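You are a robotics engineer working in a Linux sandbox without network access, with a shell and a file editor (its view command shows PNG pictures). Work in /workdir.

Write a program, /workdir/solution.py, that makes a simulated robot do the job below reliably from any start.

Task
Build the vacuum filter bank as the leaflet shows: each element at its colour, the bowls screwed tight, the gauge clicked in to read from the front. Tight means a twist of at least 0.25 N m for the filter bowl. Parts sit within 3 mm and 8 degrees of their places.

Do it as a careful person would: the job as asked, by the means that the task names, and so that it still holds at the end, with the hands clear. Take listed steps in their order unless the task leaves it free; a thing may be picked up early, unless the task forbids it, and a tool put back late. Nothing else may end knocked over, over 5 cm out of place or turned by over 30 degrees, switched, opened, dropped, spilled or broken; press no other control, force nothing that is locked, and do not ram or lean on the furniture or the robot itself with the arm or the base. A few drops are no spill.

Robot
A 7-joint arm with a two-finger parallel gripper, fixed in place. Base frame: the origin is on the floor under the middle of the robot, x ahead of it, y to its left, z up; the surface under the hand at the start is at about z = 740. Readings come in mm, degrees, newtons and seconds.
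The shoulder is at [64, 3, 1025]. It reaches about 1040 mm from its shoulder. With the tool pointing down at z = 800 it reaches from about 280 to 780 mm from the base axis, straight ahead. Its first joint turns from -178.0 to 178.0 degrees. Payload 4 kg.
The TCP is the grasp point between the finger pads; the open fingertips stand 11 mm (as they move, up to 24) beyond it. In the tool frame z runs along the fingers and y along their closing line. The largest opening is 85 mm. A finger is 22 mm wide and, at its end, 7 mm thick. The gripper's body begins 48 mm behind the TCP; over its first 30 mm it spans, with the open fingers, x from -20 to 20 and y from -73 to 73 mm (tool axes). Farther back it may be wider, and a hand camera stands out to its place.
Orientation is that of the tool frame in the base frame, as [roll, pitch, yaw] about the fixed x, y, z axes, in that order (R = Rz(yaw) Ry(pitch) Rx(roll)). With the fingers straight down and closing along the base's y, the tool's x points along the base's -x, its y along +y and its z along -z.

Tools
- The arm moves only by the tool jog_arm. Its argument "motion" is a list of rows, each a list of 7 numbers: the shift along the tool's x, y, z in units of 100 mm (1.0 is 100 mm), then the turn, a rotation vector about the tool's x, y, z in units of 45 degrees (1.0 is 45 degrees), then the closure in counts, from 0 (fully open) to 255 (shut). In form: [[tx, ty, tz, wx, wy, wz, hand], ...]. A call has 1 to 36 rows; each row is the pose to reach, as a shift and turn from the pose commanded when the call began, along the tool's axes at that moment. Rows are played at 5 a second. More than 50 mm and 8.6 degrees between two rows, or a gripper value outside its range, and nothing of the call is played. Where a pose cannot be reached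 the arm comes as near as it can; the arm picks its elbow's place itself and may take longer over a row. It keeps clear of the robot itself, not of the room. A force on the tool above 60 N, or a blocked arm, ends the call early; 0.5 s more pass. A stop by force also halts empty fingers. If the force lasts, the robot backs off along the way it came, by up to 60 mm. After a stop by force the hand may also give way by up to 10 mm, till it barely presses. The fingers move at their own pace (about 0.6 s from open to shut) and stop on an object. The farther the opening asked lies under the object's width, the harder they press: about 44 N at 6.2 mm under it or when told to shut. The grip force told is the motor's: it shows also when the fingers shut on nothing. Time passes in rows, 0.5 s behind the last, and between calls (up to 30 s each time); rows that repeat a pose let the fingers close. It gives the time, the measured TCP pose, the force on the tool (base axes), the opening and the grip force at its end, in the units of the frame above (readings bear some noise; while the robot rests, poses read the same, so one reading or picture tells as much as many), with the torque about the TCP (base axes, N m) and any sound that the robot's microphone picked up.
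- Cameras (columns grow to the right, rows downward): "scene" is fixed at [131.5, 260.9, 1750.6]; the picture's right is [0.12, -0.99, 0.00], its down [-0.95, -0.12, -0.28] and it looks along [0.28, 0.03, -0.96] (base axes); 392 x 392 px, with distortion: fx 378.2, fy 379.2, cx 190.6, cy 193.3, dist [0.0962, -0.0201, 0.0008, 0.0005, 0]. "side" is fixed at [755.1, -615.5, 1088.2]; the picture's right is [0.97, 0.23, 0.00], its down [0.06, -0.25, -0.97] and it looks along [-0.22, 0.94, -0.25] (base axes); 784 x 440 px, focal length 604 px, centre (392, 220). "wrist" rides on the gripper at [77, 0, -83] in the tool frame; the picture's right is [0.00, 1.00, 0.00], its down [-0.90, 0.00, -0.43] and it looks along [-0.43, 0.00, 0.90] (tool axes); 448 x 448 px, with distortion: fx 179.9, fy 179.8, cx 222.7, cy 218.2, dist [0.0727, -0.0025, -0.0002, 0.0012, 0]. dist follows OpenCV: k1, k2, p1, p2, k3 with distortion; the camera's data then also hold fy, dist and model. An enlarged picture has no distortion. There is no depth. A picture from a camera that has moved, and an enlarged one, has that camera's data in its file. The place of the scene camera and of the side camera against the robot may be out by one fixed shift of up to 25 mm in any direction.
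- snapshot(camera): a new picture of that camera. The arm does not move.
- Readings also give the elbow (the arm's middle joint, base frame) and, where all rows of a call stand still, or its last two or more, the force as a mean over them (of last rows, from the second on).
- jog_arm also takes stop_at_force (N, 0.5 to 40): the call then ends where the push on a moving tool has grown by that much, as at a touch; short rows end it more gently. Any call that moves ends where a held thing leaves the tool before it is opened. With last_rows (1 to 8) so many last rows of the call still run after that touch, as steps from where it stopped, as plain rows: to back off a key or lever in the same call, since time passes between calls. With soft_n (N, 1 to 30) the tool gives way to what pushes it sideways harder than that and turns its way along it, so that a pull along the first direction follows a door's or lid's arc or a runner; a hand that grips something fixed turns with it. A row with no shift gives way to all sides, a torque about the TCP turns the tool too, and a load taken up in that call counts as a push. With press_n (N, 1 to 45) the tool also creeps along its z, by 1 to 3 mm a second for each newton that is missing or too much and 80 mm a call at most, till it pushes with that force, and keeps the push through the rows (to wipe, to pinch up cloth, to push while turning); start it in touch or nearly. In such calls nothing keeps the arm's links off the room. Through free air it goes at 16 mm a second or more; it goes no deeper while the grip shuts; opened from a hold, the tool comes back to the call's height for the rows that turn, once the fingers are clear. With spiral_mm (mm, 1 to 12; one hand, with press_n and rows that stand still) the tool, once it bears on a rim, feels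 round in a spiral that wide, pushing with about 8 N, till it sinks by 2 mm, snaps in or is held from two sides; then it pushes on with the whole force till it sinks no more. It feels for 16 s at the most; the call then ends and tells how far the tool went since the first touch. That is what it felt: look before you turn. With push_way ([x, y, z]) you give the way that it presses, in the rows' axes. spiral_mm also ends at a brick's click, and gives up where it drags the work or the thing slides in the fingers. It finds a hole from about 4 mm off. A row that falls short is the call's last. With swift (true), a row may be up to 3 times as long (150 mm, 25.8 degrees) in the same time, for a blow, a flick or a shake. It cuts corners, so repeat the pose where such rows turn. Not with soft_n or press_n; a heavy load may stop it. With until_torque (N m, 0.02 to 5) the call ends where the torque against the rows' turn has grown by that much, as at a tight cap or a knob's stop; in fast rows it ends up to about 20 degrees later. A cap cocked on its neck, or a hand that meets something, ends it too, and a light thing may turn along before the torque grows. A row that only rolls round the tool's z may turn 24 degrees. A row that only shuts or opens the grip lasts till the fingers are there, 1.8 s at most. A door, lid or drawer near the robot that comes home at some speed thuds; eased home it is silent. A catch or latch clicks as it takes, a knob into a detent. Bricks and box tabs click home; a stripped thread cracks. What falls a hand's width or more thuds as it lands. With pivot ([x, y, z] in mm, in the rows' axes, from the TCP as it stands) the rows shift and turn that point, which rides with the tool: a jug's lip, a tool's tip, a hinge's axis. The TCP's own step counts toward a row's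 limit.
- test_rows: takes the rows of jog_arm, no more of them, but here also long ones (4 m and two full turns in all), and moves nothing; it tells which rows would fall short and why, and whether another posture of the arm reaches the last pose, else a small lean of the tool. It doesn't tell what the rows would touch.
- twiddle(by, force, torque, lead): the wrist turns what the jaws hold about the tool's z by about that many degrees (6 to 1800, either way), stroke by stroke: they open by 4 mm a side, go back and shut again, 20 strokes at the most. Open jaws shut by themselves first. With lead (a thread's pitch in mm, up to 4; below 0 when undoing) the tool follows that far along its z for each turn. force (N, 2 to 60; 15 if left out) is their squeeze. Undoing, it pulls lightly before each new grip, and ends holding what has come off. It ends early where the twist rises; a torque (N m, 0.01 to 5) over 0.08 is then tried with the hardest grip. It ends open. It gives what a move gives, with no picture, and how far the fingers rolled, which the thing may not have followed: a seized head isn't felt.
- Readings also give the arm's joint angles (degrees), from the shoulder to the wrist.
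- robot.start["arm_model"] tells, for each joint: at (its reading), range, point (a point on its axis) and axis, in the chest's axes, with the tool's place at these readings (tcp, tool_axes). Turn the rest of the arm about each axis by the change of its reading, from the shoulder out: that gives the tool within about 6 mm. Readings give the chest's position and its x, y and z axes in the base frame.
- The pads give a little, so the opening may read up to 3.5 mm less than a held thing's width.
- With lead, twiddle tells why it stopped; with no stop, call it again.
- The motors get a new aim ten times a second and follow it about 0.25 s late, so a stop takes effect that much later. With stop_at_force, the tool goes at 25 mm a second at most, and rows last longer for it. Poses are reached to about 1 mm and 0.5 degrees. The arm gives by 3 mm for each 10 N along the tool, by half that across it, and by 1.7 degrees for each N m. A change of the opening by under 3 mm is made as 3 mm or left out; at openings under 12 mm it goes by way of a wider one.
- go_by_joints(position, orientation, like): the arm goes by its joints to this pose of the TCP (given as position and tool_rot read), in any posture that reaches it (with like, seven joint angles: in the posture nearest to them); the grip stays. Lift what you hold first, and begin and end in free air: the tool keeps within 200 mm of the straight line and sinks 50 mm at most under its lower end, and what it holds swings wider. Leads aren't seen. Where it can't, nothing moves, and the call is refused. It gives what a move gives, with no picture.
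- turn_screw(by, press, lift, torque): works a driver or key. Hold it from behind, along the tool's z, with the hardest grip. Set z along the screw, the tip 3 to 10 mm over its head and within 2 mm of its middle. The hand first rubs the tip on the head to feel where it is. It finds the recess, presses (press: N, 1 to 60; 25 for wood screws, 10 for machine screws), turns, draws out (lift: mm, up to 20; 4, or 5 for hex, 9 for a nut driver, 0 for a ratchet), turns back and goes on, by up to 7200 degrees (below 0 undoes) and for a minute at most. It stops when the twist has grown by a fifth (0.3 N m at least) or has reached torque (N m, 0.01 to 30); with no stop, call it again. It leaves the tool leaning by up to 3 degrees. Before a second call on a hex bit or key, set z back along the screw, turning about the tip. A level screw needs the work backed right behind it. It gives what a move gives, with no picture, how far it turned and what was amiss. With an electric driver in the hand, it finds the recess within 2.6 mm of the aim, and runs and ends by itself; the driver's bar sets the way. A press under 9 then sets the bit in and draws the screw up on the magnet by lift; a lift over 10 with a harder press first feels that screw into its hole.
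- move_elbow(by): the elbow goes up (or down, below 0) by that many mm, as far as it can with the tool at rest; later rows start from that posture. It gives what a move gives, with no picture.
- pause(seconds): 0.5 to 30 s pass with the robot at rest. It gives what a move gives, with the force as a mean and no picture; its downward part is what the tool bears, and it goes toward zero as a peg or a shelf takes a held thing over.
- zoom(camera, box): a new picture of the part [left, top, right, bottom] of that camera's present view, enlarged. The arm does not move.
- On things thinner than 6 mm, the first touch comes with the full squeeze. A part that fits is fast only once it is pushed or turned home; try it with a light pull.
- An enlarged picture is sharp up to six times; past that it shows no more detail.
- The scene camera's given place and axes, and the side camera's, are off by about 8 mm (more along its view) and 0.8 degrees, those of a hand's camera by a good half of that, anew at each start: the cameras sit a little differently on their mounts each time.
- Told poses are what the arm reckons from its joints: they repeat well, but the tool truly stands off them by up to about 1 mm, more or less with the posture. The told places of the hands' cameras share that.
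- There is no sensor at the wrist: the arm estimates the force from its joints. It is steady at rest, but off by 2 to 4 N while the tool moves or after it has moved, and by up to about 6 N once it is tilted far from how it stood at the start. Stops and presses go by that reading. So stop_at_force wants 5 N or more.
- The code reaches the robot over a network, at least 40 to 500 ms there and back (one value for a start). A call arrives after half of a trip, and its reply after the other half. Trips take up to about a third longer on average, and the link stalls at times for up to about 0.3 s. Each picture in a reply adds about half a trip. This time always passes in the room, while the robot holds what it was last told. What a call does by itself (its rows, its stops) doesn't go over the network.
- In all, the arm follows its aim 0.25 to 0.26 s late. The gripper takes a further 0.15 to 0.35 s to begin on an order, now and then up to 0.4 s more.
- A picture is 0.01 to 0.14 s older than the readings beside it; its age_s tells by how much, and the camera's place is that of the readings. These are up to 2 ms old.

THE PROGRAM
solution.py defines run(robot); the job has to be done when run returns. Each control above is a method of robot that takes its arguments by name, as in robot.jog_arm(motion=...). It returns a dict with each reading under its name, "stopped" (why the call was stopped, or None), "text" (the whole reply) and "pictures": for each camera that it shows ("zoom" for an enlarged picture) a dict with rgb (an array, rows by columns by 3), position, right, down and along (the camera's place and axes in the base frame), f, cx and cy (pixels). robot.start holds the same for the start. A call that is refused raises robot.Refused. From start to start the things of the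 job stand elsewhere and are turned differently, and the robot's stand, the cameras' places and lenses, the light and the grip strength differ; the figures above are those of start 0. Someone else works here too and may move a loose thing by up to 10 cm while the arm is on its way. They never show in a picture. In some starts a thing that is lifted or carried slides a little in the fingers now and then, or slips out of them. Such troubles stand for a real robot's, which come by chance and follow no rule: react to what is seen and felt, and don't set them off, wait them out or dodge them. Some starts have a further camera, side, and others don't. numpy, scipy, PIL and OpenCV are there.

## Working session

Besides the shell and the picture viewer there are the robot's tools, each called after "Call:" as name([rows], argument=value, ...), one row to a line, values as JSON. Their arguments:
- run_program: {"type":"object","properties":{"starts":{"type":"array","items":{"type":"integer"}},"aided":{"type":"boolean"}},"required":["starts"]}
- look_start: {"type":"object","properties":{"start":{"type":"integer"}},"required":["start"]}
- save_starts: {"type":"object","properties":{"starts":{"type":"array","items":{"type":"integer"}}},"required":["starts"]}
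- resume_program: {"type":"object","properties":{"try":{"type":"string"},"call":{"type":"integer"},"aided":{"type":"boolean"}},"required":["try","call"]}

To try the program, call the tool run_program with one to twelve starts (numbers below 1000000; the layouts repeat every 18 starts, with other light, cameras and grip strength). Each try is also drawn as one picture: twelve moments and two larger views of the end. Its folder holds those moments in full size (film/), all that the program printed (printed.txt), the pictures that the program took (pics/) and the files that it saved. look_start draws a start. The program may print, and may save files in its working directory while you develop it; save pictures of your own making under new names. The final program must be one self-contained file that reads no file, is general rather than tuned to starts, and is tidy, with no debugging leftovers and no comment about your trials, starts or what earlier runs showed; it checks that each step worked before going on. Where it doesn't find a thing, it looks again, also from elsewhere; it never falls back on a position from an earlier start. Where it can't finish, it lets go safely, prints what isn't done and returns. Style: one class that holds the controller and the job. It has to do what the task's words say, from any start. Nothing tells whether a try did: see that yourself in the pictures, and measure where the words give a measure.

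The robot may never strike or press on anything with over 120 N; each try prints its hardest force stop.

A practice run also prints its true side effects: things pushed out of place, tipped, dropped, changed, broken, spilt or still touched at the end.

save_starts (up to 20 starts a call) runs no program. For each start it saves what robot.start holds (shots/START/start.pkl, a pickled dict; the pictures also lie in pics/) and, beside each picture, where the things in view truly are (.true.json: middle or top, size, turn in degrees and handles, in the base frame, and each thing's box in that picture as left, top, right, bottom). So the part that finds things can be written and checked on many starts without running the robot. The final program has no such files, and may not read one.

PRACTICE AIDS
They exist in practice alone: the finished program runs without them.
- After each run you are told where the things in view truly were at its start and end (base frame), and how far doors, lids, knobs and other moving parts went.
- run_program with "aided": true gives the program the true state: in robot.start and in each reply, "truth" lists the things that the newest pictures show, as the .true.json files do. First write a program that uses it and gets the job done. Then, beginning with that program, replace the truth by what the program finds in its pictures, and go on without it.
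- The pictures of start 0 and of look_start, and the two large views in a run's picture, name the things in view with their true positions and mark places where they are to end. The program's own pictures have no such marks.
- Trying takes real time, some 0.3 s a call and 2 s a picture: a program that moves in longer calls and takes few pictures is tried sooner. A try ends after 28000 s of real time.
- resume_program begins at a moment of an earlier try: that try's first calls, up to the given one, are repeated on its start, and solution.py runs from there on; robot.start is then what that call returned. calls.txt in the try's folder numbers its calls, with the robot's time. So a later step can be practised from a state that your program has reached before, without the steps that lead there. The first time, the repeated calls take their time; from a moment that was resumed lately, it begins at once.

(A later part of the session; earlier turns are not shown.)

View /workdir/runs/061_start118/film.png

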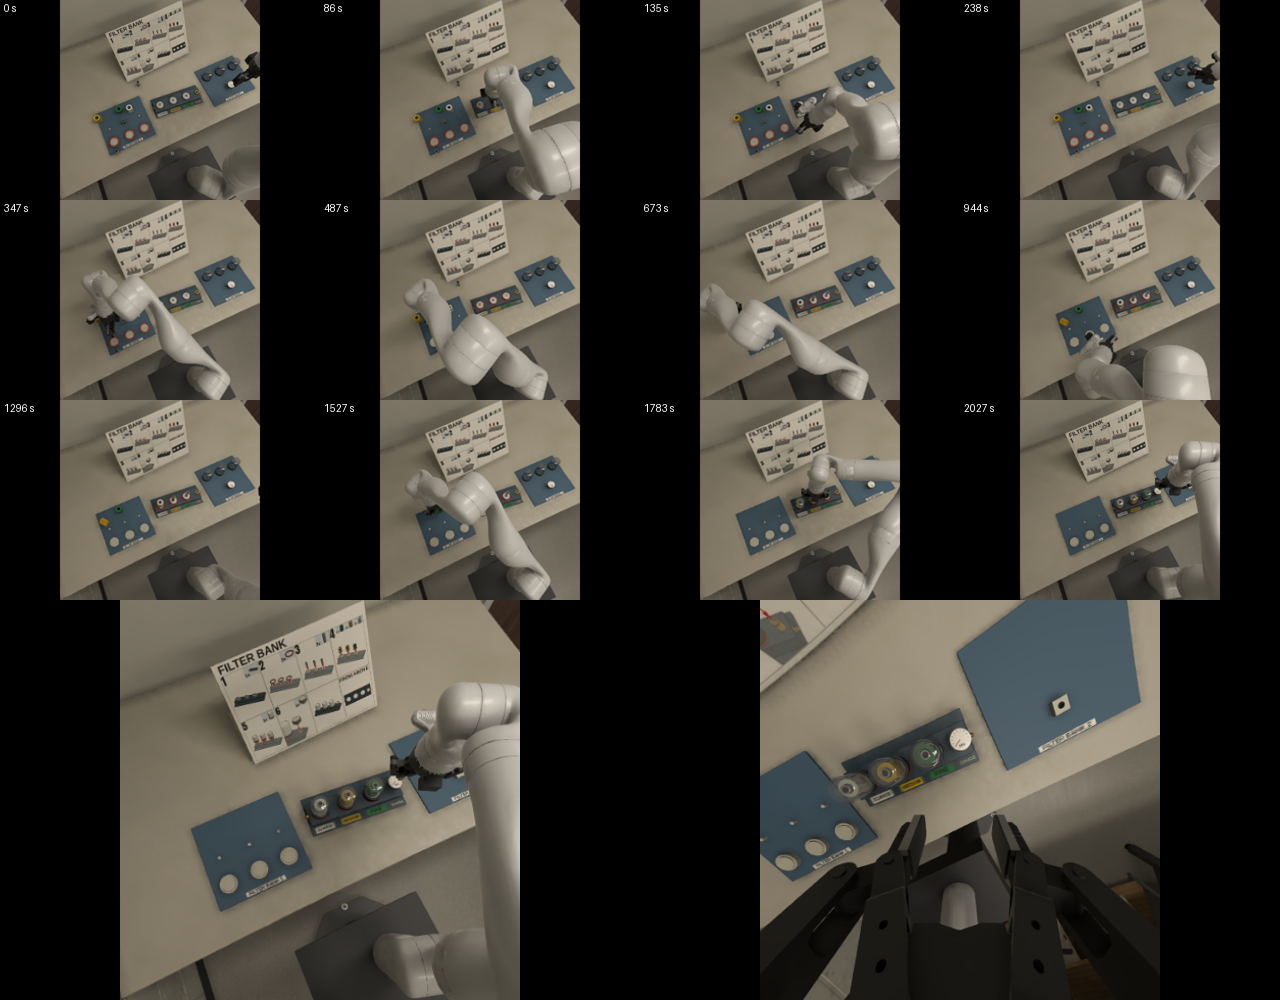

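View /workdir/runs/061_start120/film.png

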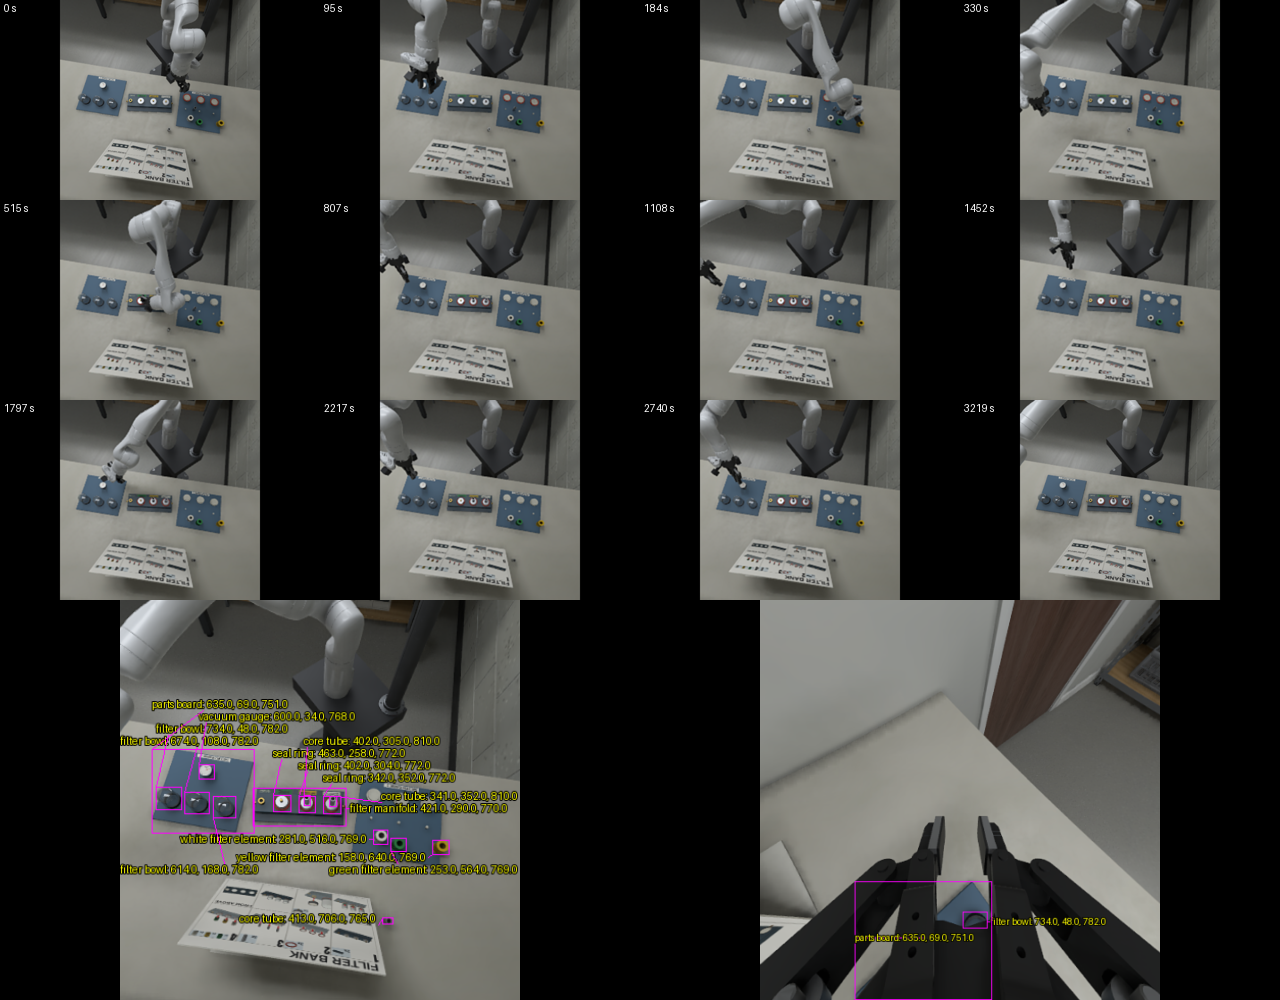

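```bash
cd /workdir; ls runs/061_start118 runs/061_start118/film; ls runs/061_start118/pics | tail -8; ls runs/061_start120/pics | wc -l; ls runs/061_start120/pics | head -20; wc -l src/*.py
```

```text
runs/061_start118:
calls.txt
film
film.png
pics
printed.txt
solution.py

runs/061_start118/film:
00_0s.png
01_86s.png
02_135s.png
03_238s.png
04_347s.png
05_487s.png
06_673s.png
07_944s.png
08_1296s.png
09_1527s.png
10_1783s.png
11_2027s.png
668_zoom.json
668_zoom.png
672_zoom.json
672_zoom.png
674_zoom.json
674_zoom.png
676_zoom.json
676_zoom.png
916
000_scene.json
000_scene.png
000_side.json
000_side.png
000_wrist.json
000_wrist.png
005_wrist.json
005_wrist.png
008_zoom.json
008_zoom.png
011_zoom.json
011_zoom.png
013_zoom.json
013_zoom.png
016_zoom.json
016_zoom.png
018_zoom.json
018_zoom.png
021_zoom.json
021_zoom.png
    73 src/10_geom.py
    54 src/20_cam.py
   270 src/30_edges.py
    42 src/40_models.py
    77 src/45_parts.py
   272 src/50_find.py
   156 src/60_arm.py
    98 src/65_grip.py
   235 src/70_job.py
   210 src/75_scene.py
   227 src/80_handle.py
   312 src/85_fit.py
   154 src/90_run.py
  2180 total
```

```bash
cd /workdir && cat src/75_scene.py
```

```text
    # ------------------------------------------------------------ the fixed things

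    def locate_manifold(self):
        """Look round from high up till the manifold is found."""
        first = np.clip(stance(self.arm, self.tool)[0], -45.0, 45.0)
        for bearing, distance in [(first, 400.0), *itertools.product((10, 42, -25, -60), (420.0, 500.0))]:
            self.move(stance_pose(self.arm, bearing, distance, SAFE_Z), step=42.0)
            guess = find_manifold(self.snapshot(), 0.45)
            if guess is not None:
                bearing, distance = stance(self.arm, guess)[:2]
                self.move(stance_pose(self.arm, bearing, np.clip(distance - 60.0, 330.0, 520.0), SAFE_Z), step=42.0)
                self.manifold = find_manifold(self.zoom(guess[:3, 3], 440.0), 0.55)
                if self.manifold is not None:
                    return
        raise RuntimeError("the manifold is not to be seen")

    def calibrate_camera(self):
        """View the manifold from all round, to learn how the hand camera truly sits and the labels' colours."""
        views, poses = [], []
        for lean, spin in (((0, 0), 0), ((0, -32), 0), ((0, -10), 90), ((30, 0), 80), ((-30, 0), -80), ((0, -10), -90)):
            view = self.look(apply(self.manifold, (0, 0, BAR_TOP)), 290.0, 240.0, lean, spin)
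            T = fit(MANIFOLD, self.manifold, [view], (10, 10, 12, 1, 1, 2), (8, 6, 4, 3, 2, 1.5, 1), lambda v: [v.hand])
            if edge_support(MANIFOLD, T, view, [view.hand]) < 0.5:
                T = find_manifold(view, 0.55)
            if T is not None:
                views.append(view)
                poses.append(T)
        if len(views) < 4:
            raise RuntimeError("the manifold is not seen well enough")
        level = shift(*self.manifold[:2, 3], TABLE_Z) @ turn(z=heading(self.manifold[:3, 0]))
        self.camera_seat, self.manifold = calibrate(views, poses, level, lambda v: [v.hand])
        self.mount = self.mount @ self.camera_seat
        self.labels = np.median([label_colours(view, self.manifold) for view in views], axis=0)

    def calibrate_jaws(self):
        """Look at the fingers, to learn how far to the side of the told TCP they truly meet."""
        self.set_jaws(40.0)
        view = self.zoom(self.tool[:3, 3], 90.0)
        view.camera = self.mount
        T = fit(finger_sides(self.width), np.eye(4), [view], (2, 3, 0.01, 0.01, 0.01, 0.01), (2.5, 1.5, 1, 0.7, 0.5))
        if edge_support(finger_sides(self.width), T, view) < 0.5:
            raise RuntimeError("the fingers are not seen well enough")
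        self.jaws = self.jaws @ shift(y=T[1, 3])
        self.mount = shift(y=-T[1, 3]) @ self.mount
        self.note(self.reply)

    def locate_leaflet(self):
        """Find the leaflet, which stands tall enough to be in the hand's way."""
        site, found = self.site(), [(0.4, None)]
        for x in (0, -250, 250):
            view = self.look(apply(site, (x, 240, 60)), 620.0, 470.0, (0, -28))
            yaws = heading(site[:3, 0]) + np.arange(-45, 46, 3)
            found += find_level(LEAFLET, view, level_places(view, 5), yaws, LEAFLET_LEAN)
            support, T = max(found, key=lambda result: result[0])
            self.leaflet = [] if T is None else [(LEAFLET, T)]
            if support > 0.55:
                return

    def note_board(self, view):
        """Add a parts board that the view shows, if it is a new one."""
        view = blanked(view, self.leaflet + [(MANIFOLD, self.manifold)])
        yaws = heading(self.site()[:3, 0]) + np.arange(-45, 46, 3)
        for support, T in find_level(BOARD, view, level_places(view, 6), yaws)[:1]:
            if support > 0.62 and all(np.linalg.norm(T[:3, 3] - known[:3, 3]) > 200 for _, known in self.boards):
                has_stands = edge_support(RING_STANDS, T, view, [view.hand], 1.5) > 0.45
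                self.boards.append((BOARD, T))
                self.fittings.append((RING_STANDS if has_stands else GAUGE_BLOCK, T))

    # ------------------------------------------------------------ the parts

    def lacking(self, kind):
        return len(kind.stations) - sum(part.kind is kind for part in self.parts)

    def forget(self, part):
        """Strike a part from the known ones; the search for it will begin where it last was."""
        self.parts = [other for other in self.parts if other is not part]
        self.astray = np.array([*middle_of(part.kind, part.pose)[:2], TABLE_Z])

    def in_the_way(self, kind, but=None):
        """The known things that a loose part of that kind cannot reach into."""
        fittings = [(shape, T) for shape, T in self.fittings if not (kind is GAUGE and shape is GAUGE_BLOCK)]
        return fittings + [(MANIFOLD, self.manifold)] + self.standing(but)

    def without_known(self, view, kind, on_fixtures):
        """The view with what is known already left out; a ring may lie right on a fixed thing."""
        known = self.standing() if kind is RING or on_fixtures else self.in_the_way(kind)
        return blanked(view, [view.hand] + [(BOARD_RIM, T) for _, T in self.boards] + self.leaflet + known)

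    def blockers(self, but=None):
        """A function that gives, for a view, all that may hide a part in it."""
        return lambda view: [view.hand, (MANIFOLD, self.manifold)] + self.fittings + self.standing(but)

    def survey(self, thorough=False):
        """Look over the table till no part is lacking, first where one has gone astray."""
        rounds = [apply(self.site(), [(x, y, 0) for x, y in spots]) for spots in SURVEY_SPOTS]
        if self.astray is not None:
            rounds, self.astray, thorough = [[self.astray]] + rounds, None, True
        for spots in rounds:
            if not any(map(self.lacking, KINDS)):
                return
            views = []
            for spot in spots:
                self.persist(lambda: views.append(self.look(spot, 440.0, 380.0, (0, -8))), tries=2)
            for view in views:
                if len(self.boards) < 2:
                    self.note_board(view)
                self.recheck(view)
            tried = {kind.name: [] for kind in KINDS}
            for rule, kind in itertools.product(SEARCH_RULES if thorough else SEARCH_RULES[:-1], KINDS):
                self.collect(kind, views, tried[kind.name], *rule)

    def recheck(self, view):
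        """Examine anew the loose parts that a wide view ought to show and does not."""
        for part in [part for part in self.parts if not part.placed and part is not self.held]:
            kind, blockers = part.kind, self.blockers(but=part)(view) + self.leaflet
            T = fit(kind.shape, part.pose, [view], (1.5, 1.5, 0.01, 0.01, 0.01, 0.01), (2.5, 1.5), lambda _: blockers)
            if visible_edges(kind.shape, T, view, blockers)[2] > 0.6 and part_support(kind, T, view, blockers) < 0.36:
                self.forget(part)
                self.persist(self.examine, kind, middle_of(kind, part.pose))

    def sightings(self, kind, view):
        """Where a wide view may show a part of that kind: (support, point)."""
        if kind is RING:
            return red_patches(view, self.labels)
        return [(support, middle_of(kind, T)) for support, T in find_parts(kind, view, self.fixtures(), self.labels)]

    def collect(self, kind, views, tried, least, most, on_fixtures):
        """Examine up to so many sightings of a kind in wide views, the likeliest first, till none of it is lacking."""
        if not self.lacking(kind):
            return
        views = [self.without_known(view, kind, on_fixtures) for view in views]
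        sightings = [found for view in views for found in self.sightings(kind, view)]
        for support, middle in sorted(sightings, key=lambda sighting: -sighting[0]):
            taken = tried + [middle_of(part.kind, part.pose) for part in self.parts
                             if not part.placed and (part.kind is RING) == (kind is RING)]
            if support < least or not self.lacking(kind) or not most:
                break
            new = all(np.linalg.norm((middle - other)[:2]) > 0.4 * kind.width + 8 for other in taken)
            if new and self.on_bench(middle):
                tried.append(middle)
                most -= 1
                self.persist(self.examine, kind, middle, tries=2)

    def on_bench(self, point):
        local = apply(inverse(self.bench()), point)[:2]
        return np.all(local > BENCH[0]) and np.all(local < BENCH[1])

    def examine(self, kind, middle):
        """Look closely from two sides; a part of that kind that is there joins the known ones.  Gives it, or None."""
        known = self.leaflet + [(kind.shape, part.pose) for part in self.parts if part.kind is kind]
        leans = VANTAGES[self.vain_searches % len(VANTAGES)]
        if kind is RING:
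            views = [self.look(middle, kind.size + 80.0, 215.0, lean) for lean in leans]
            T, redness = find_ring([blanked(view, known) for view in views], self.labels, middle)
            return self.admit(kind, [T], views, 0.3) if redness > 0.4 else None

        def shown_by(view):
            found = find_parts(kind, blanked(view, known), self.fixtures(), self.labels, self.standing(), middle, 30.0)
            return [T for _, T in found[:5]] if found and found[0][0] > 0.3 else []

        def ranged(poses, *views):
            return self.admit(kind, [at_true_height(kind, T, views, self.blockers()) for T in poses], views)

        first = self.look(middle, kind.size + 65.0, 215.0, leans[0])
        poses = shown_by(first)
        second = self.look(middle_of(kind, poses[0]) if poses else middle, kind.size + 65.0, 215.0, leans[1])
        return ranged(poses, first, second) or ranged(shown_by(second), second, first)

    def admit(self, kind, poses, views, least=0.45):
        """Make a known part of the one of these poses that the views bear out best; gives it, or None."""
        blockers, solid = self.blockers(), self.boards + self.in_the_way(kind)
        overlap = 6.0 if kind is GAUGE else 3.0  # the gauge's stem may be in the socket
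        fits = [settle(kind, T, views, blockers) for T in poses]
        fits = [(support, T) for T, support in fits if support > least and clearance(kind.balls, [T], solid) > -overlap]
        if not fits:
            return None
        support, T = max(fits, key=lambda result: result[0])
        colours = [part_colour(kind, T, view, blockers(view)) for view in views]
        if not all(right_colour(kind, colour, self.labels) for colour in colours):
            return None
        part = Record(kind=kind, pose=T, support=support, placed=False, done=False, station=None,
                      dial_read=False, turned=0.0, mishaps=0)
        if kind is ELEMENT:
            part.station = station_for(np.mean(colours, axis=0), self.labels)
            if part.station in [None] + [other.station for other in self.parts if other.kind is kind]:
                return None
        if kind is GAUGE:
            readings = [reading for reading in (read_dial(T, view) for view in views) if reading is not None]
            if readings:
                part.pose, part.dial_read = readings[0], True
            elif T[2, 2] > 0.9:
                return None
        for station in kind.stations:
            if part.station in (None, station) and not self.fitted(kind, station):
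                self.claim_seat(part, station)
        self.parts.append(part)
        return part

    def claim_seat(self, part, station):
        """Count a found part as placed if it is at a station's seat, or has only to be pressed or screwed home."""
        kind, home = part.kind, self.manifold @ seat_of(part.kind, station)
        T = inverse(home) @ part.pose
        off = middle_of(kind, T) - kind.middle
        if kind in (BOWL, GAUGE):
            facing = kind is BOWL or abs(heading(T[:3, 0])) < 5.0
            if facing and np.hypot(*off[:2]) < 4.0 and off[2] < 9.0 and T[2, 2] > 0.99:
                part.pose, part.placed, part.station = home, True, station
        elif at_home(kind, home, part.pose) or (kind is RING and np.hypot(*off[:2]) < 17.0):
            part.placed, part.done, part.station = True, at_home(kind, home, part.pose), station
```

```bash
cd /workdir && cat src/50_find.py
```

```text
# ---------------------------------------------------------------- finding things in pictures

def colour_at(view, points):
    return sample(view.rgb, project(view, points))


def label_colours(view, T):
    """The colour of each station's label, for a manifold at T."""
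    eye, colours = apply(inverse(T), view.camera[:3, 3]), []
    for points in map(label_points, STATIONS):
        hidden = hidden_by(MANIFOLD, points, eye)
        colours.append(np.median(colour_at(view, apply(T, points if hidden.all() else points[~hidden])), axis=0))
    return np.array(colours)


def level_places(view, step, mask=None, z=TABLE_Z):
    """Places on the table, step pixels apart, that the view shows (where a mask is set)."""
    pixels = np.stack(np.meshgrid(np.arange(0, view.size[0], step), np.arange(0, view.size[1], step)), -1)
    pixels = pixels.reshape(-1, 2)
    if mask is not None:
        pixels = pixels[sample(mask.astype(np.float32), pixels) > 0.5]
    places = on_level(view, pixels, z)
    places[:, 2] = TABLE_Z
    distance = np.hypot(places[:, 0], places[:, 1])
    return places[(distance > 240) & (distance < 1020) & (places[:, 0] > -0.35 * distance)]


def find_level(shape, view, places, yaws, lean=np.eye(4), loose=0.01):
    """Poses of a large thing that stands level on the table, the best borne out first: (support, pose)."""
    scale = float(pixels_per_mm(view, places.mean(0))) if len(places) else 1.0
    attitudes, blockers, results = [turn(z=yaw) @ lean for yaw in yaws], [view.hand], []
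    for _, T in search(shape, attitudes, places, view, direction_map(view, max(1.5, 3 * scale)), 8, 25.0):
        T = fit(shape, T, [view], (15, 15, loose, 0.01, 0.01, 5), (8, 6, 4, 3, 2), lambda _: blockers)
        results.append((edge_support(shape, T, view, blockers, tolerance=1.5), T))
    return sorted(results, key=lambda result: -result[0])


def find_manifold(view, least):
    """The manifold's pose in a wide view, with at least that support and a label at each station, or None."""
    step = max(3, int(6 * pixels_per_mm(view, on_level(view, view.size / 2, TABLE_Z))))
    for support, T in find_level(MANIFOLD, view, level_places(view, step), range(0, 360, 5), loose=15.0):
        labels = label_colours(view, T) + 3.0
        bare = colour_at(view, apply(T, [((a + b) / 2, -44, 8) for a, b in zip(STATIONS, STATIONS[1:])])).mean(0) + 3.0
        contrasts = np.linalg.norm(np.log(labels / bare), axis=1)
        if support > least and contrasts.min() > 0.2 and np.ptp(tint(labels), axis=0).min() > 0.3:
            return T
    return None


def calibrate(views, poses, T, blockers):
    """Fit the hand camera's true seat and the manifold's pose T to views of it from several sides.

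    poses: the manifold's pose as each view alone shows it.  Gives the seat, in the told camera's frame, and T.
    """
    spread, state = (8, 8, 12, 1, 1, 1, 20, 20, 2, 0.05, 0.05, 5), np.zeros(12)

    def unpack(v):
        return shift(*v[:3]) @ turn(*v[3:6]), shift(*v[6:9]) @ T @ turn(*v[9:])

    for reach in (1.5, 1.2, 1.0, 0.7):
        matches = [match_edges(MANIFOLD, at, view, blockers(view), reach) for view, at in zip(views, poses)]
        local = [apply(inverse(at), match.points) for match, at in zip(matches, poses)]

        def residuals(step):
            seat, placed = unpack(state + step)
            return np.concatenate([misfit(match, apply(placed, points), match.view.told @ seat)
                                   for match, points in zip(matches, local)])

        for width in (4.0, 1.0, 0.4):
            state = state + robust_step(residuals, np.concatenate([m.weights for m in matches]), spread, state, width)
        seat, placed = unpack(state)
        poses = [placed] * len(views)
        for view in views:
            view.camera = view.told @ seat
    return seat, placed


def ground(points, fixtures):
    """The height of what lies under each point: the table or a fixed thing on it."""
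    z = np.full(len(points), TABLE_Z)
    for shape, T in fixtures:
        local = apply(inverse(T), points)[:, :2]
        for low, high in shape.boxes:
            over = np.all((local > low[:2]) & (local < high[:2]), axis=1)
            z[over] = np.maximum(z[over], TABLE_Z + high[2])
    return z


def tint(colour):
    """A colour's red and blue against its green, whatever its brightness."""
    red, green, blue = np.moveaxis(np.asarray(colour) + 0.02, -1, 0)
    return np.stack([np.log(red / green), np.log(blue / green)], -1)


def part_colour(kind, T, view, blockers=()):
    """The colour that a part at T shows, or None where its coloured surface is out of sight."""
    points = apply(T, kind.paint[~hidden_by(kind.shape, kind.paint, apply(inverse(T), view.camera[:3, 3]))])
    points = points[unhidden(view, points, blockers)] if len(points) else points
    return np.median(colour_at(view, points), axis=0) if len(points) > 5 else None


def white_of(labels):
    return labels[labels.min(1).argmax()]


def station_for(colour, labels):
    """The number of the station whose label has this colour, or a paler one of its hue; None if there is none."""
    white = white_of(labels)
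    wanted, shown = tint(labels / white), tint(colour / white)
    wanted *= np.clip(wanted @ shown / ((wanted ** 2).sum(1) + 1e-6), 1.0, 3.0)[:, None]
    gaps = np.linalg.norm(shown - wanted, axis=1) / (0.25 + 0.4 * np.linalg.norm(wanted, axis=1))
    k = int(gaps.argmin())
    return k if gaps[k] < 1 and colour.max() > 0.3 * labels[k].max() else None


def right_colour(kind, colour, labels):
    """Whether a part of that kind can have the colour, in the light that the labels show."""
    if colour is None:
        return kind in (RING, TUBE, GAUGE)
    if kind is ELEMENT:
        return station_for(colour, labels) is not None
    shade = colour / white_of(labels)
    plain = kind is RING or np.linalg.norm(tint(shade)) < 0.45
    return plain and (shade.mean() < 0.9 if kind is BOWL else shade.mean() > 0.3 if kind is GAUGE else True)


def perforation(T, view, blockers):
    """How plainly the rows of holes of a core tube at T show, from 0 to 1; None where its side does not."""
    eye = apply(inverse(T), view.camera[:3, 3])
    angles = math.atan2(eye[1], eye[0]) + np.radians(np.arange(-50, 51, 5.0))[:, None]
    heights = np.arange(6.0, TUBE.height - 6.0, HOLE_PITCH / 8)
    points = apply(T, np.stack(np.broadcast_arrays(8.0 * np.cos(angles), 8.0 * np.sin(angles), heights), -1))
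    pixels, seen = project(view, points), unhidden(view, points.reshape(-1, 3), blockers).reshape(points.shape[:2])
    seen = seen[:, :-8] & seen[:, 4:-4] & seen[:, 8:]
    if seen.mean() < 0.25 or np.linalg.norm(pixels[:, 8:] - pixels[:, :-8], axis=2).mean() < 4.5:
        return None
    tone = np.log(sample(view.rgb, pixels).mean(2) + 10.0)
    half, full = (np.mean((tone[:, :-8] - other)[seen] ** 2) for other in (tone[:, 4:-4], tone[:, 8:]))
    return float(max(half - full, 0.0) / (half + full + 0.004))


def part_support(kind, T, view, blockers, tolerance=0.5):
    """How well a view bears out a part at T: by its edges and, for a core tube, by its holes."""
    support = edge_support(kind.shape, T, view, blockers, tolerance)
    holes = perforation(T, view, blockers) if kind is TUBE and support > 0.15 else None
    return support if holes is None else support * min(0.3 + 1.5 * holes, 1.25)


def find_parts(kind, view, fixtures, labels, blockers=(), near=None, within=None):
    """Poses in which a view may show a part of that kind, the best borne out first: (support, pose)."""
    scale = float(pixels_per_mm(view, on_level(view, view.size / 2, TABLE_Z)))
    field, blockers, found = direction_map(view, max(1.0, 1.2 * scale)), [view.hand, *blockers], []
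    busy = cv2.blur(np.abs(field[1:-1, 1:-1]), (1 + int(1.3 * kind.width * scale),) * 2) > 0.06
    for tilt in kind.rests:
        rest, level = set_on_origin(kind, turn(y=tilt)) @ turn(y=tilt), tilt % 180 == 0
        step = max(2, round((1.8 if level and kind is TUBE else 2.8) * scale))
        places = level_places(view, step, busy, TABLE_Z + 4 + apply(rest, kind.middle)[2])
        if near is not None:
            places = places[np.linalg.norm(places[:, :2] - near[:2], axis=1) < within]
        places[:, 2] = ground(places, fixtures)
        symmetry = 2 if kind.either_way and tilt == 90 else 1
        count = 1 + int(35 * math.sin(math.radians(tilt))) // symmetry
        attitudes = [turn(z=yaw) @ rest for yaw in np.linspace(0, 360 / symmetry, count, endpoint=False)]
        for _, T in search(kind.shape, attitudes, places, view, field, 5, 0.6 * kind.width):
            rise, lean = (2.0 * scale, 0.01) if level else (0.5, 0.5) if kind is TUBE else (2.0 * scale, 4.0)
            T = fit(kind.shape, T, [view], (4, 4, rise, lean, lean, 6), (3, 2, 1.5, 1), lambda _: blockers, kind.middle)
            if right_colour(kind, part_colour(kind, T, view, blockers), labels):
                found.append((part_support(kind, T, view, blockers, 0.6) * (1 - tilt / 900), T))
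    return sorted(found, key=lambda result: -result[0])


def red_of(view, labels):
    """Where a view shows the red that only the rings have."""
    return view.open * (tint((view.rgb + 5.0) / white_of(labels))[..., 0] > 0.5)


def red_share(T, view, labels):
    """How much of the wall of a ring at T is red in a view; this holds up where it is seen edge on."""
    return float(sample(red_of(view, labels), project(view, apply(T, RING.paint))).mean())


def red_patches(view, labels):
    """The places where a wide view shows about as much red as a ring has: (support, point)."""
    stats = cv2.connectedComponentsWithStats(red_of(view, labels).astype(np.uint8))[2][1:]
    points = on_level(view, stats[:, :2] + stats[:, 2:4] / 2, TABLE_Z + 20.0)
    areas = stats[:, 4] / pixels_per_mm(view, points) ** 2
    return [(min(area, 800.0) / 400.0, point) for area, point in zip(areas, points) if 100.0 < area < 2600.0]


def find_ring(views, labels, near):
    """The pose near a point in which a ring's wall runs best through the red of the views, and the share of red."""
    reds = [(view, red_of(view, labels), float(pixels_per_mm(view, near))) for view in views]
    wall = RING.paint[::2] - RING.middle
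    centre, across, heights = np.array([*near[:2], TABLE_Z + 36.0]), np.arange(-6, 7), np.arange(-8, 9)
    attitudes = [turn(z=yaw) @ turn(y=tilt) for tilt in range(0, 91, 15)
                 for yaw in np.linspace(0, 360, 1 + int(23 * math.sin(math.radians(tilt))), endpoint=False)]
    for step in (4.5, 2.0, 0.8):
        centres = centre + step * np.array(list(itertools.product(across, across, heights)))
        blurred = [(view, cv2.GaussianBlur(red, (0, 0), (1.2 + 0.25 * step) * scale)) for view, red, scale in reds]
        scores = np.array([np.mean([sample(red, project(view, centres[:, None] + apply(attitude, wall))).mean(1)
                                    for view, red in blurred], axis=0) for attitude in attitudes])
        k, at = np.unravel_index(scores.argmax(), scores.shape)
        centre, attitude, across, heights = centres[at], attitudes[k], np.arange(-2, 3), np.arange(-3, 4)
        attitudes = [attitude @ turn(step * x, step * y) for x in range(-3, 4) for y in range(-3, 4)]
    return shift(*centre) @ attitude @ shift(*-RING.middle), float(scores.max())


def at_true_height(kind, T, views, blockers):
    """A pose seen in the first view, slid along its line of sight to where the views bear it out best."""
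    sight = views[0].camera[:3, 3] - middle_of(kind, T)
    poses = [shift(*(rise * sight / sight[2])) @ T for rise in range(-12, 50, 2)]
    return max(poses, key=lambda P: sum(part_support(kind, P, view, blockers(view), 1.0) for view in views))


def shifted_to_fit(kind, T, view, blockers, offsets=((0.0, 0.0),)):
    """A part's pose slid over the table, from each of some offsets, to fit one view: the best support and its pose."""
    spread = (2, 2, 0.02, 0.02, 0.02, 0.02 if abs(T[2, 2]) > 0.99 else 2)
    poses = [fit(kind.shape, shift(*offset) @ T, [view], spread, (2, 1.5, 1, 0.7, 0.6), blockers, kind.middle)
             for offset in offsets]
    return max(((part_support(kind, P, view, blockers(view)), P) for P in poses), key=lambda result: result[0])


def at_rest(kind, T):
    """A pose turned about the part's middle to stand upright or to lie level; None if it is far from both."""
    axis, middle = T[:3, 2], middle_of(kind, T)
    goal = UP if axis[2] > 0.7 else unit(axis * (1, 1, 0))
    if angle_between(axis, goal) > 15.0 or not (goal is UP or kind in (TUBE, ELEMENT)):
        return None
    return shift(*middle) @ tilting(axis, goal) @ shift(*-middle) @ T


def settle(kind, T, views, blockers):
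    """A part's pose fitted to close views, and its support; one that fits as well at rest is taken to be so."""
    def support(P):
        return float(np.mean([part_support(kind, P, view, blockers(view)) for view in views]))

    def lowest(P):
        return apply(P, kind.skin)[:, 2].min() - TABLE_Z

    def refit(P, rise):
        spread = (2, 2, rise, 0.001, 0.001, 0.001 if P[2, 2] > 0.7 else 4.0)
        return fit(kind.shape, P, views, spread, (2, 1.5, 1, 0.7, 0.6), blockers, kind.middle)

    free = fit(kind.shape, T, views, (5, 5, 8, 12, 12, 12), (3, 2, 1.5, 1, 0.7, 0.6), blockers, kind.middle)
    if kind.either_way and free[2, 2] < 0:
        free = free @ kind.other_way
    choices = [(0.0, free)]
    for P in [refit(P, 3.0) for P in (at_rest(kind, free), at_rest(kind, T)) if P is not None]:
        true = angle_between(P[:3, 2], free[:3, 2]) < 2.5
        gap = min((level - lowest(P) for level in (0.0, BOARD_TOP, STAND_TOP)), key=abs)
        bonus, resting = 0.02 + 0.05 * true, 0.3 if true and abs(gap) < 2.3 and kind is not GAUGE else 0.06
        choices += [(bonus + resting, refit(shift(z=gap) @ P, 0.001))] + [(bonus, P)] * int(abs(gap) > 1.8)
    T = max(choices, key=lambda choice: choice[0] + support(choice[1]) - (lowest(choice[1]) < -1.5))[1]
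    return T, float(np.mean([shifted_to_fit(kind, T, view, blockers)[0] for view in views]))


def read_dial(T, view):
    """The gauge's pose with its -y toward the dial's foot, going by the red needle; None if that does not show."""
    angles = np.radians(np.arange(0, 360, 1.0))[:, None]
    radii = np.linspace(5, 12, 15)
    points = apply(T, np.stack([radii * np.cos(angles), radii * np.sin(angles), 0 * angles * radii + GAUGE.height], -1))
    aslant = angle_between(T[:3, 2], view.camera[:3, 3] - T[:3, 3]) > 65
    if aslant or not unhidden(view, points[:, -1], [view.hand]).all():
        return None
    redness = tint(colour_at(view, points) + 10.0)[..., 0].mean(1)
    redness -= np.median(redness)
    if redness.max() < 0.15:
        return None
    weights = np.maximum(redness - 0.5 * redness.max(), 0.0)
    return T @ turn(z=math.degrees(np.angle(weights @ np.exp(1j * angles[:, 0]))) - NEEDLE_AT_REST)
```

```bash
cd /workdir && tail -60 runs/061_start118/calls.txt | cut -c1-200; python3 - <<'E'
import cv2,glob,numpy as np
fs=sorted(glob.glob('/workdir/runs/061_start118/pics/*.png'))[-6:]
print(fs)
ims=[cv2.resize(cv2.imread(f),(448,448)) for f in fs]
cv2.imwrite('/workdir/v/a.png',np.vstack([np.hstack(ims[:3]),np.hstack(ims[3:])]))
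E
```

```text
562 1862.6 s jog_arm
563 1869.8 s jog_arm
564 1873.8 s jog_arm
565 1876.0 s jog_arm
566 1879.3 s jog_arm
567 1882.7 s jog_arm
568 1884.5 s jog_arm
569 1889.6 s jog_arm
570 1893.7 s jog_arm
571 1895.7 s jog_arm
572 1899.0 s jog_arm
573 1902.4 s jog_arm
574 1904.1 s jog_arm
575 1909.2 s jog_arm
576 1913.3 s jog_arm
577 1915.4 s jog_arm
578 1918.9 s jog_arm
579 1922.2 s jog_arm
580 1923.9 s jog_arm
581 1928.4 s jog_arm
582 1936.1 s jog_arm
583 1938.6 s jog_arm
584 1940.3 s jog_arm
585 1943.7 s jog_arm
586 1946.6 s jog_arm
587 1948.3 s jog_arm
588 1949.7 s jog_arm
589 1951.4 s jog_arm
590 1954.2 s jog_arm
591 1960.4 s jog_arm
592 1962.1 s jog_arm
593 1962.5 s zoom
594 1967.9 s jog_arm
595 1970.6 s jog_arm
596 1972.3 s jog_arm
597 1972.7 s zoom
598 1975.9 s jog_arm
599 1979.8 s jog_arm
600 1980.2 s zoom
601 1983.3 s jog_arm
602 1983.8 s zoom
603 1986.2 s jog_arm
604 1988.5 s jog_arm
605 1991.8 s jog_arm
606 1995.5 s jog_arm
607 1996.8 s jog_arm
608 1999.0 s jog_arm
609 2001.7 s jog_arm
610 2002.1 s zoom
611 2006.1 s jog_arm
612 2006.5 s zoom
613 2009.5 s jog_arm
614 2015.8 s go_by_joints
615 2018.7 s jog_arm
616 2019.1 s zoom
617 2021.3 s jog_arm
618 2021.7 s zoom
619 2023.8 s jog_arm
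620 2024.3 s zoom
621 2027.2 s jog_arm
['/workdir/runs/061_start118/pics/658_zoom.png', '/workdir/runs/061_start118/pics/666_zoom.png', '/workdir/runs/061_start118/pics/668_zoom.png', '/workdir/runs/061_start118/pics/672_zoom.png', '/workdir/runs/061_start118/pics/674_zoom.png', '/workdir/runs/061_start118/pics/676_zoom.png']
```

View /workdir/v/a.png

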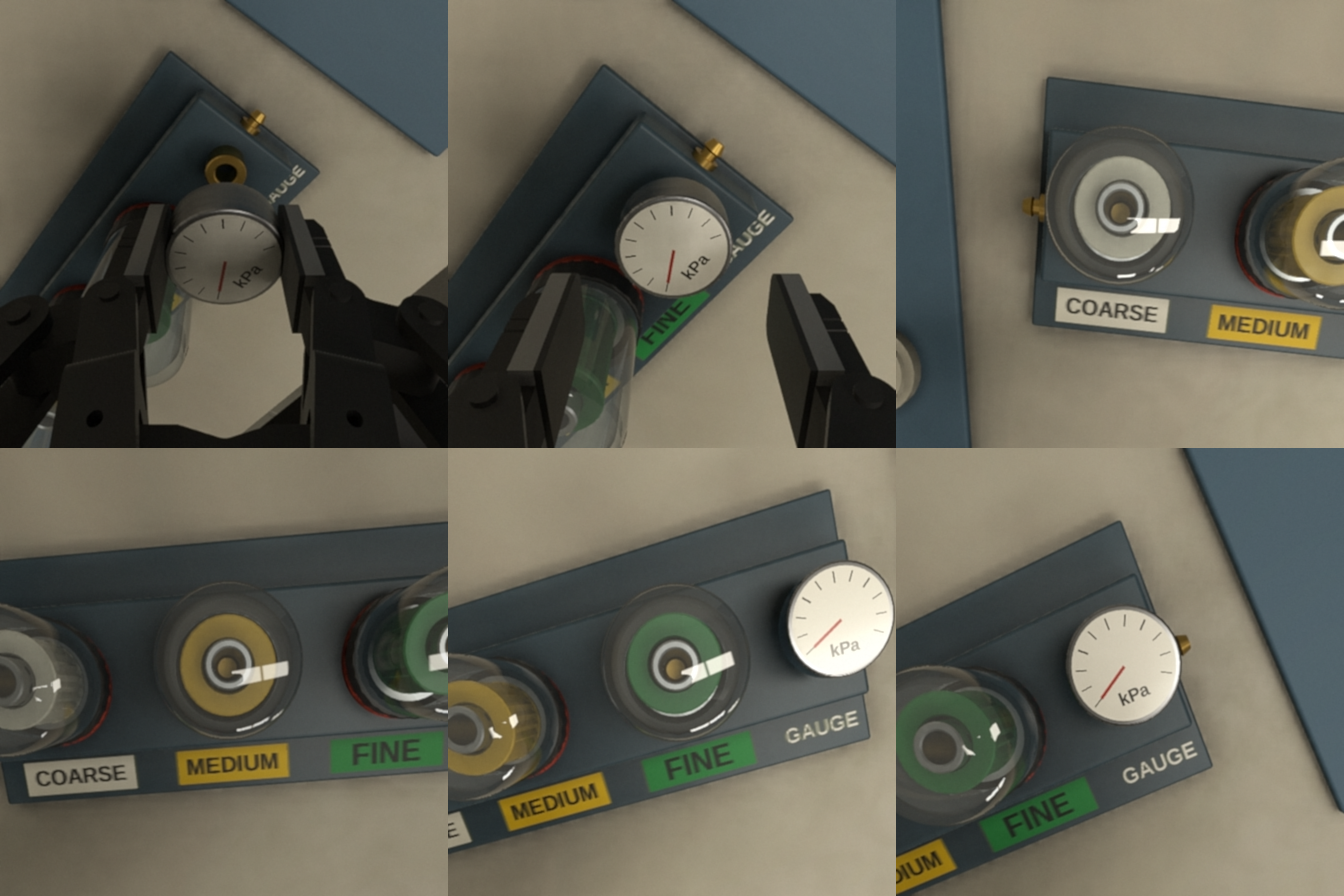

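```bash
cd /workdir && grep -n "SURVEY_SPOTS\|BENCH\|SEARCH_RULES\|VANTAGES" src/*.py | head -20; sed -n '/^SURVEY_SPOTS/,/^$/p' src/70_job.py; cat src/70_job.py
```

```text
src/70_job.py:8:BENCH = np.array([(-385.0, -215.0), (1000.0, 600.0)])
src/70_job.py:22:VANTAGES = (((22, -12), (-22, -12)), ((-12, -32), (14, 6)), ((28, -25), (-14, 6)))
src/70_job.py:23:SURVEY_SPOTS = ([(-330, 10), (330, 10), (0, -10)], [(-480, -40), (-380, 240), (-60, 130)],
src/70_job.py:26:SEARCH_RULES = ((0.42, 7, False), (0.3, 2, False), (0.45, 2, True))
src/75_scene.py:96:        rounds = [apply(self.site(), [(x, y, 0) for x, y in spots]) for spots in SURVEY_SPOTS]
src/75_scene.py:110:            for rule, kind in itertools.product(SEARCH_RULES if thorough else SEARCH_RULES[:-1], KINDS):
src/75_scene.py:147:        return np.all(local > BENCH[0]) and np.all(local < BENCH[1])
src/75_scene.py:152:        leans = VANTAGES[self.vain_searches % len(VANTAGES)]
SURVEY_SPOTS = ([(-330, 10), (330, 10), (0, -10)], [(-480, -40), (-380, 240), (-60, 130)],
                [(380, 240), (560, 0)], [(-280, -170), (280, -170)], [(-540, 90), (-500, 400), (640, 300)])
# For each pass over a survey's views: the least support, the most close looks, and whether fixed things are searched.
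SEARCH_RULES = ((0.42, 7, False), (0.3, 2, False), (0.45, 2, True))



# ---------------------------------------------------------------- the job

TABLE = make_shape(boxes=[((-1500, -1500, -60), (1500, 1500, 0))])
COLUMN_AND_MAST = make_shape(cylinders=[(0, 0, 150, -1100, -200), (0, 0, 80, -200, 150), (-110, 170, 90, -300, 900)])
# The bench stands in a corner; in the frame of the board with the ring stands: its top, and the walls with a margin.
BENCH = np.array([(-385.0, -215.0), (1000.0, 600.0)])
WALLS = make_shape(boxes=[((-900, -1200, -700), (-325, 1200, 1200)), ((-900, -1200, -700), (-270, -250, 1200)),
                          ((-900, 560, -700), (1500, 900, 1200))])
CARRY_Z = TABLE_Z + 125.0
SAFE_Z = TABLE_Z + 380.0
SQUINT = -6.0
GIVE = 0.3
PATIENCE = 8
RING_PRESS_OPENING, GAUGE_PRESS_OPENING = 43.5, 30.0
CLICK_FORCE = 28.0
BOWL_TORQUE, LEAST_BOWL_TORQUE, BOWL_PRESS, STROKE = 0.42, 0.32, 9.0, 280.0
PECKS = [(0.0, 0.0)] + [point[:2] for radius, count in ((0.9, 6), (1.8, 10), (0.4, 3), (2.7, 14))
                        for point in circle_points(0, 0, radius, 0, count)]
NEARBY = [(0.0, 0.0)] + [point[:2] for point in circle_points(0, 0, 3.0, 0, 8)]
VANTAGES = (((22, -12), (-22, -12)), ((-12, -32), (14, 6)), ((28, -25), (-14, 6)))
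SURVEY_SPOTS = ([(-330, 10), (330, 10), (0, -10)], [(-480, -40), (-380, 240), (-60, 130)],
                [(380, 240), (560, 0)], [(-280, -170), (280, -170)], [(-540, 90), (-500, 400), (640, 300)])
# For each pass over a survey's views: the least support, the most close looks, and whether fixed things are searched.
SEARCH_RULES = ((0.42, 7, False), (0.3, 2, False), (0.45, 2, True))


class FilterBankBuilder:
    """Drives the arm and builds the filter bank.  A step that fails raises RuntimeError and is tried anew."""

    def __init__(self, robot):
        self.robot = robot
        self.arm = arm_measures(robot.start)
        self.jaws = self.camera_seat = np.eye(4)
        self.heard = ""
        self.note(robot.start)
        self.opening = FULL_OPENING
        self.lens = robot.start["pictures"]["wrist"]
        self.mount = inverse(self.tool) @ told_camera(self.lens)
        self.manifold = self.labels = None
        self.boards, self.fittings, self.leaflet = [], [], []
        self.parts, self.shunned, self.crowded = [], [], []
        self.held = self.around = self.astray = None
        self.manifold_lost, self.vain_searches = False, 0

    # ------------------------------------------------------------ moving

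    def note(self, reply):
        """Take in the readings of a reply; gives why its call was stopped, or None."""
        self.reply = reply
        told = pose(Rotation.from_euler("xyz", reply["tool_rot"], degrees=True).as_matrix(), reply["position"])
        self.tool = told @ self.jaws
        self.width = reply["gripper_width"]
        self.heard += str(reply.get("heard") or "")
        return reply["stopped"]

    def play(self, poses, **options):
        """Take the tool through poses, a row for each; gives why it stopped short, or None."""
        origin = self.tool
        while poses:
            twists = [twist_of(self.jaws @ inverse(origin) @ T @ inverse(self.jaws)) for T in poses[:36]]
            rows = [[*(move / 100), *(rotation / 45), counts_for(self.opening)] for move, rotation
                    in itertools.takewhile(lambda twist: np.linalg.norm(twist[1]) < 165, twists)]
            stop = self.note(self.robot.jog_arm(motion=np.array(rows).tolist(), **options))
            if self.held:
                self.check_jaws()
            if "out of reach" in self.reply["text"]:
                self.shunned.append(poses[-1])
                return "out of reach"
            if stop:
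                return stop
            origin, poses = poses[len(rows) - 1], poses[len(rows):]
        return None

    def check_jaws(self):
        """The opening tells when the held part has gone, and when a ring has swung round to hang by its flat faces."""
        part = self.held
        if self.width < part.grip.width - 5.0:
            self.leave()
            self.forget(part)
            raise RuntimeError(f"the {part.kind.name} has left the hand")
        if part.kind is RING and self.width < RING_FACES and part.grip.direct:
            part.grip.direct, part.in_hand = False, HANGING_RING
            raise RuntimeError("the seal ring has swung round in the hand")

    def move(self, *way, step=30.0):
        """A free move along a way, ending at rest.  Fingers that come off a thing they pressed on are no mishap."""
        stop = self.play(pace([self.tool, *way], step) + [way[-1]] * 2)
        if stop and "left the tool" in stop and not self.held:
            stop = self.play(pace([self.tool, *way], step) + [way[-1]] * 2)
        if stop:
            raise RuntimeError(f"a move ended early ({stop})")

    def feel(self, target, force=8.0, step=4.0):
        """Move slowly toward a pose; tells whether something was touched on the way."""
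        return bool(self.play(pace([self.tool, target], step) + [target], stop_at_force=force))

    def set_jaws(self, opening):
        self.opening = float(np.clip(opening, 0.0, FULL_OPENING))
        return self.play([self.tool] * 2)

    def things(self, but=None):
        """All that the hand has to keep off, as shapes and poses."""
        return self.surroundings() + self.leaflet + self.fixtures() + self.standing(but)

    def surroundings(self):
        walls = [] if self.manifold is None else [(WALLS, self.bench())]
        return [(TABLE, shift(z=TABLE_Z)), (COLUMN_AND_MAST, shift(*self.arm.shoulder))] + walls

    def standing(self, but=None):
        return [(part.kind.shape, part.pose) for part in self.parts if part is not but and part is not self.held]

    def fixtures(self):
        return self.boards + self.fittings + ([] if self.manifold is None else [(MANIFOLD, self.manifold)])

    def site(self):
        """The manifold's pose, turned so that y points away from the robot whichever way round it stands."""
        return max((self.manifold @ turn(z=yaw) for yaw in range(0, 360, 90)),
                   key=lambda T: T[:3, 1] @ (T[:3, 3] - self.arm.shoulder))

    def bench(self):
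        """The pose of the board with the ring stands; till that is found, a guess from the manifold beside it."""
        return next((T for shape, T in self.fittings if shape is RING_STANDS), self.site() @ shift(x=-320.0))

    def bulk(self):
        """The hand and what it holds, with room for that to slide, as balls in the tool frame."""
        balls = hand_balls(round(self.width))
        if self.held:
            points = apply(self.held.in_hand, self.held.kind.skin)
            points = np.concatenate([points, points + (0.0, 0.0, 15.0)])
            balls = np.concatenate([balls, np.column_stack([points, np.zeros(len(points))])])
        return balls

    def easiest(self, poses, costs, room):
        """The number of the best pose, by its cost, the arm's strain and room(number) in mm; None if none will do.

        Poses like one that has failed before come last.
        """
        poses = np.asarray(poses).reshape(-1, 4, 4)
        costs = np.asarray(costs) + postures(self.arm, poses)[1]
        for T in self.shunned:
            alike = np.einsum("nij,ij->n", poses[:, :3, :3], T[:3, :3]) > 1 + 2 * math.cos(math.radians(28))
            costs += 8.0 * (alike & (np.linalg.norm(poses[:, :3, 3] - T[:3, 3], axis=1) < 100.0))
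        best, least = None, np.inf
        for k in np.argsort(costs):
            if costs[k] >= least:
                break
            gap = room(k)
            total = costs[k] + 4.0 * max(0.0, 1.0 - gap / 8.0) ** 2
            if gap > 0 and total < least:
                best, least = k, total
        return best

    def route(self, target):
        """A clear way to a pose: up to the carrying height, round the robot's axis and down."""
        balls, start, end = self.bulk(), stance(self.arm, self.tool), stance(self.arm, target)
        for at, wrist in ((start, self.reply["joint angles"][6]), (end, postures(self.arm, target)[0][0, 6])):
            at[5] = wrist + wrap(at[5] - wrist)
        count = 2 + int(np.abs((end - start) / (3, 30, 30, 8, 8, 8)).max())

        def raised(T, floor):
            return shift(z=max(0.0, floor - lowest_point(balls, T))) @ T

        for floor, inward in ((CARRY_Z, 0), (CARRY_Z, 80), (CARRY_Z, 160), (CARRY_Z + 70, 80), (CARRY_Z + 160, 0)):
            way = []
            for f in np.linspace(0, 1, count + inward // 20):
                at = start + f * (end - start)
                at[1] = max(at[1] - inward * math.sin(math.pi * f) ** 0.5, min(at[1], 380.0))
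                way.append(within_reach(self.arm, raised(stance_pose(self.arm, *at), floor)))
            things = [thing for thing in self.things() if clearance(balls, way[:1], [thing], 3.0) > 2.0]
            if clearance(balls, way, things) >= np.clip(clearance(balls, [way[0], way[-1]], things) - 1.0, 2.0, 15.0):
                return way + [target]
        raise RuntimeError("no clear way")

    def travel(self, target):
        """Go to a pose by a clear way; an empty arm whose shoulder has wound itself round is straightened first."""
        if not self.held and abs(wrap(self.reply["joint angles"][0] - stance(self.arm, self.tool)[0])) > 60.0:
            self.unfold()
        self.move(*self.route(target), step=30.0 if self.held else 42.0)

    def risen(self, z):
        """The tool's pose taken up to at least that height, and drawn in if the arm is too short for it."""
        return within_reach(self.arm, shift(z=max(z - self.tool[2, 3], 1.0)) @ self.tool)

    def unfold(self):
        """Rise, and bring the arm into its easiest posture with the hand camera on the far side."""
        self.play(pace([self.tool, self.risen(SAFE_Z)], 35.0))
        for bearing in np.clip(stance(self.arm, self.tool)[0], -55.0, 55.0) * np.array([1.0, 0.5, 0.0]):
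            target = stance_pose(self.arm, bearing, 420.0, SAFE_Z)
            with contextlib.suppress(self.robot.Refused):
                self.note(self.robot.go_by_joints(position=target[:3, 3].tolist(),
                                                  orientation=[180.0, 0.0, float(bearing)],
                                                  like=postures(self.arm, target)[0][0].tolist()))
                return

    # ------------------------------------------------------------ looking

    def view_of(self, picture):
        view = make_view(picture, told_camera(picture) @ self.camera_seat)
        view.told = told_camera(picture)
        view.tool = view.camera @ inverse(self.mount)
        view.hand = (hand_shape(self.width), view.tool)
        return view

    def snapshot(self):
        return self.view_of(self.robot.snapshot(camera="wrist")["pictures"]["wrist"])

    def zoom(self, point, size):
        """An enlarged view of the hand camera, size mm wide at the point."""
        x, y, depth = apply(inverse(self.tool @ self.mount), point)
        flat, limit = np.array([x, y]) / depth, min(np.shape(self.lens["rgb"])[:2])
        middle = (self.lens["cx"], self.lens["cy"]) + self.lens["f"] * flat * (1 + self.lens["dist"][0] * flat @ flat)
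        side = int(np.clip(self.lens["f"] * size / depth, limit / 6, limit))
        left, top = (int(v) for v in np.clip(middle - side / 2, 0, limit - side))
        reply = self.robot.zoom(camera="wrist", box=[left, top, left + side, top + side])
        return self.view_of(reply["pictures"]["zoom"])

    def look(self, point, size, distance, lean=(0.0, 0.0), spin=0.0):
        """Bring the camera over a point, as near to the given lean and spin as is easy, and take a view."""
        camera = turn(y=SQUINT) @ shift(0, 0, -distance) @ turn(y=-SQUINT) @ shift(*-self.mount[:3, 3])
        frame = shift(*point) @ turn(z=heading(point - self.arm.shoulder))
        spins = (0, -30, 30, -60, 60, -90, 90)
        changes = np.array(list(itertools.product((0, -15, 15), (0, -12, -24, -36, 12), spins)))
        options = [frame @ turn(*(lean + change[:2])) @ turn(z=spin + change[2]) @ POINT_DOWN @ camera
                   for change in changes]
        around = point + np.array(list(itertools.product((-15, 15), (-15, 15), (0, 15))))
        hidden = [np.any([hidden_by(shape, apply(inverse(T), around), apply(inverse(T) @ option, self.mount[:3, 3]))
                          for shape, T in self.leaflet] or [[False]], axis=0).mean() for option in options]
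        k = self.easiest(options, np.abs(changes) @ (1 / 8, 1 / 8, 1 / 25) + 10.0 * np.array(hidden),
                         lambda k: clearance(self.bulk(), [options[k]], self.things(), 30.0) - 18.0)
        if k is None:
            raise RuntimeError("no place to look from")
        self.travel(options[k])
        return self.zoom(point, size)
```

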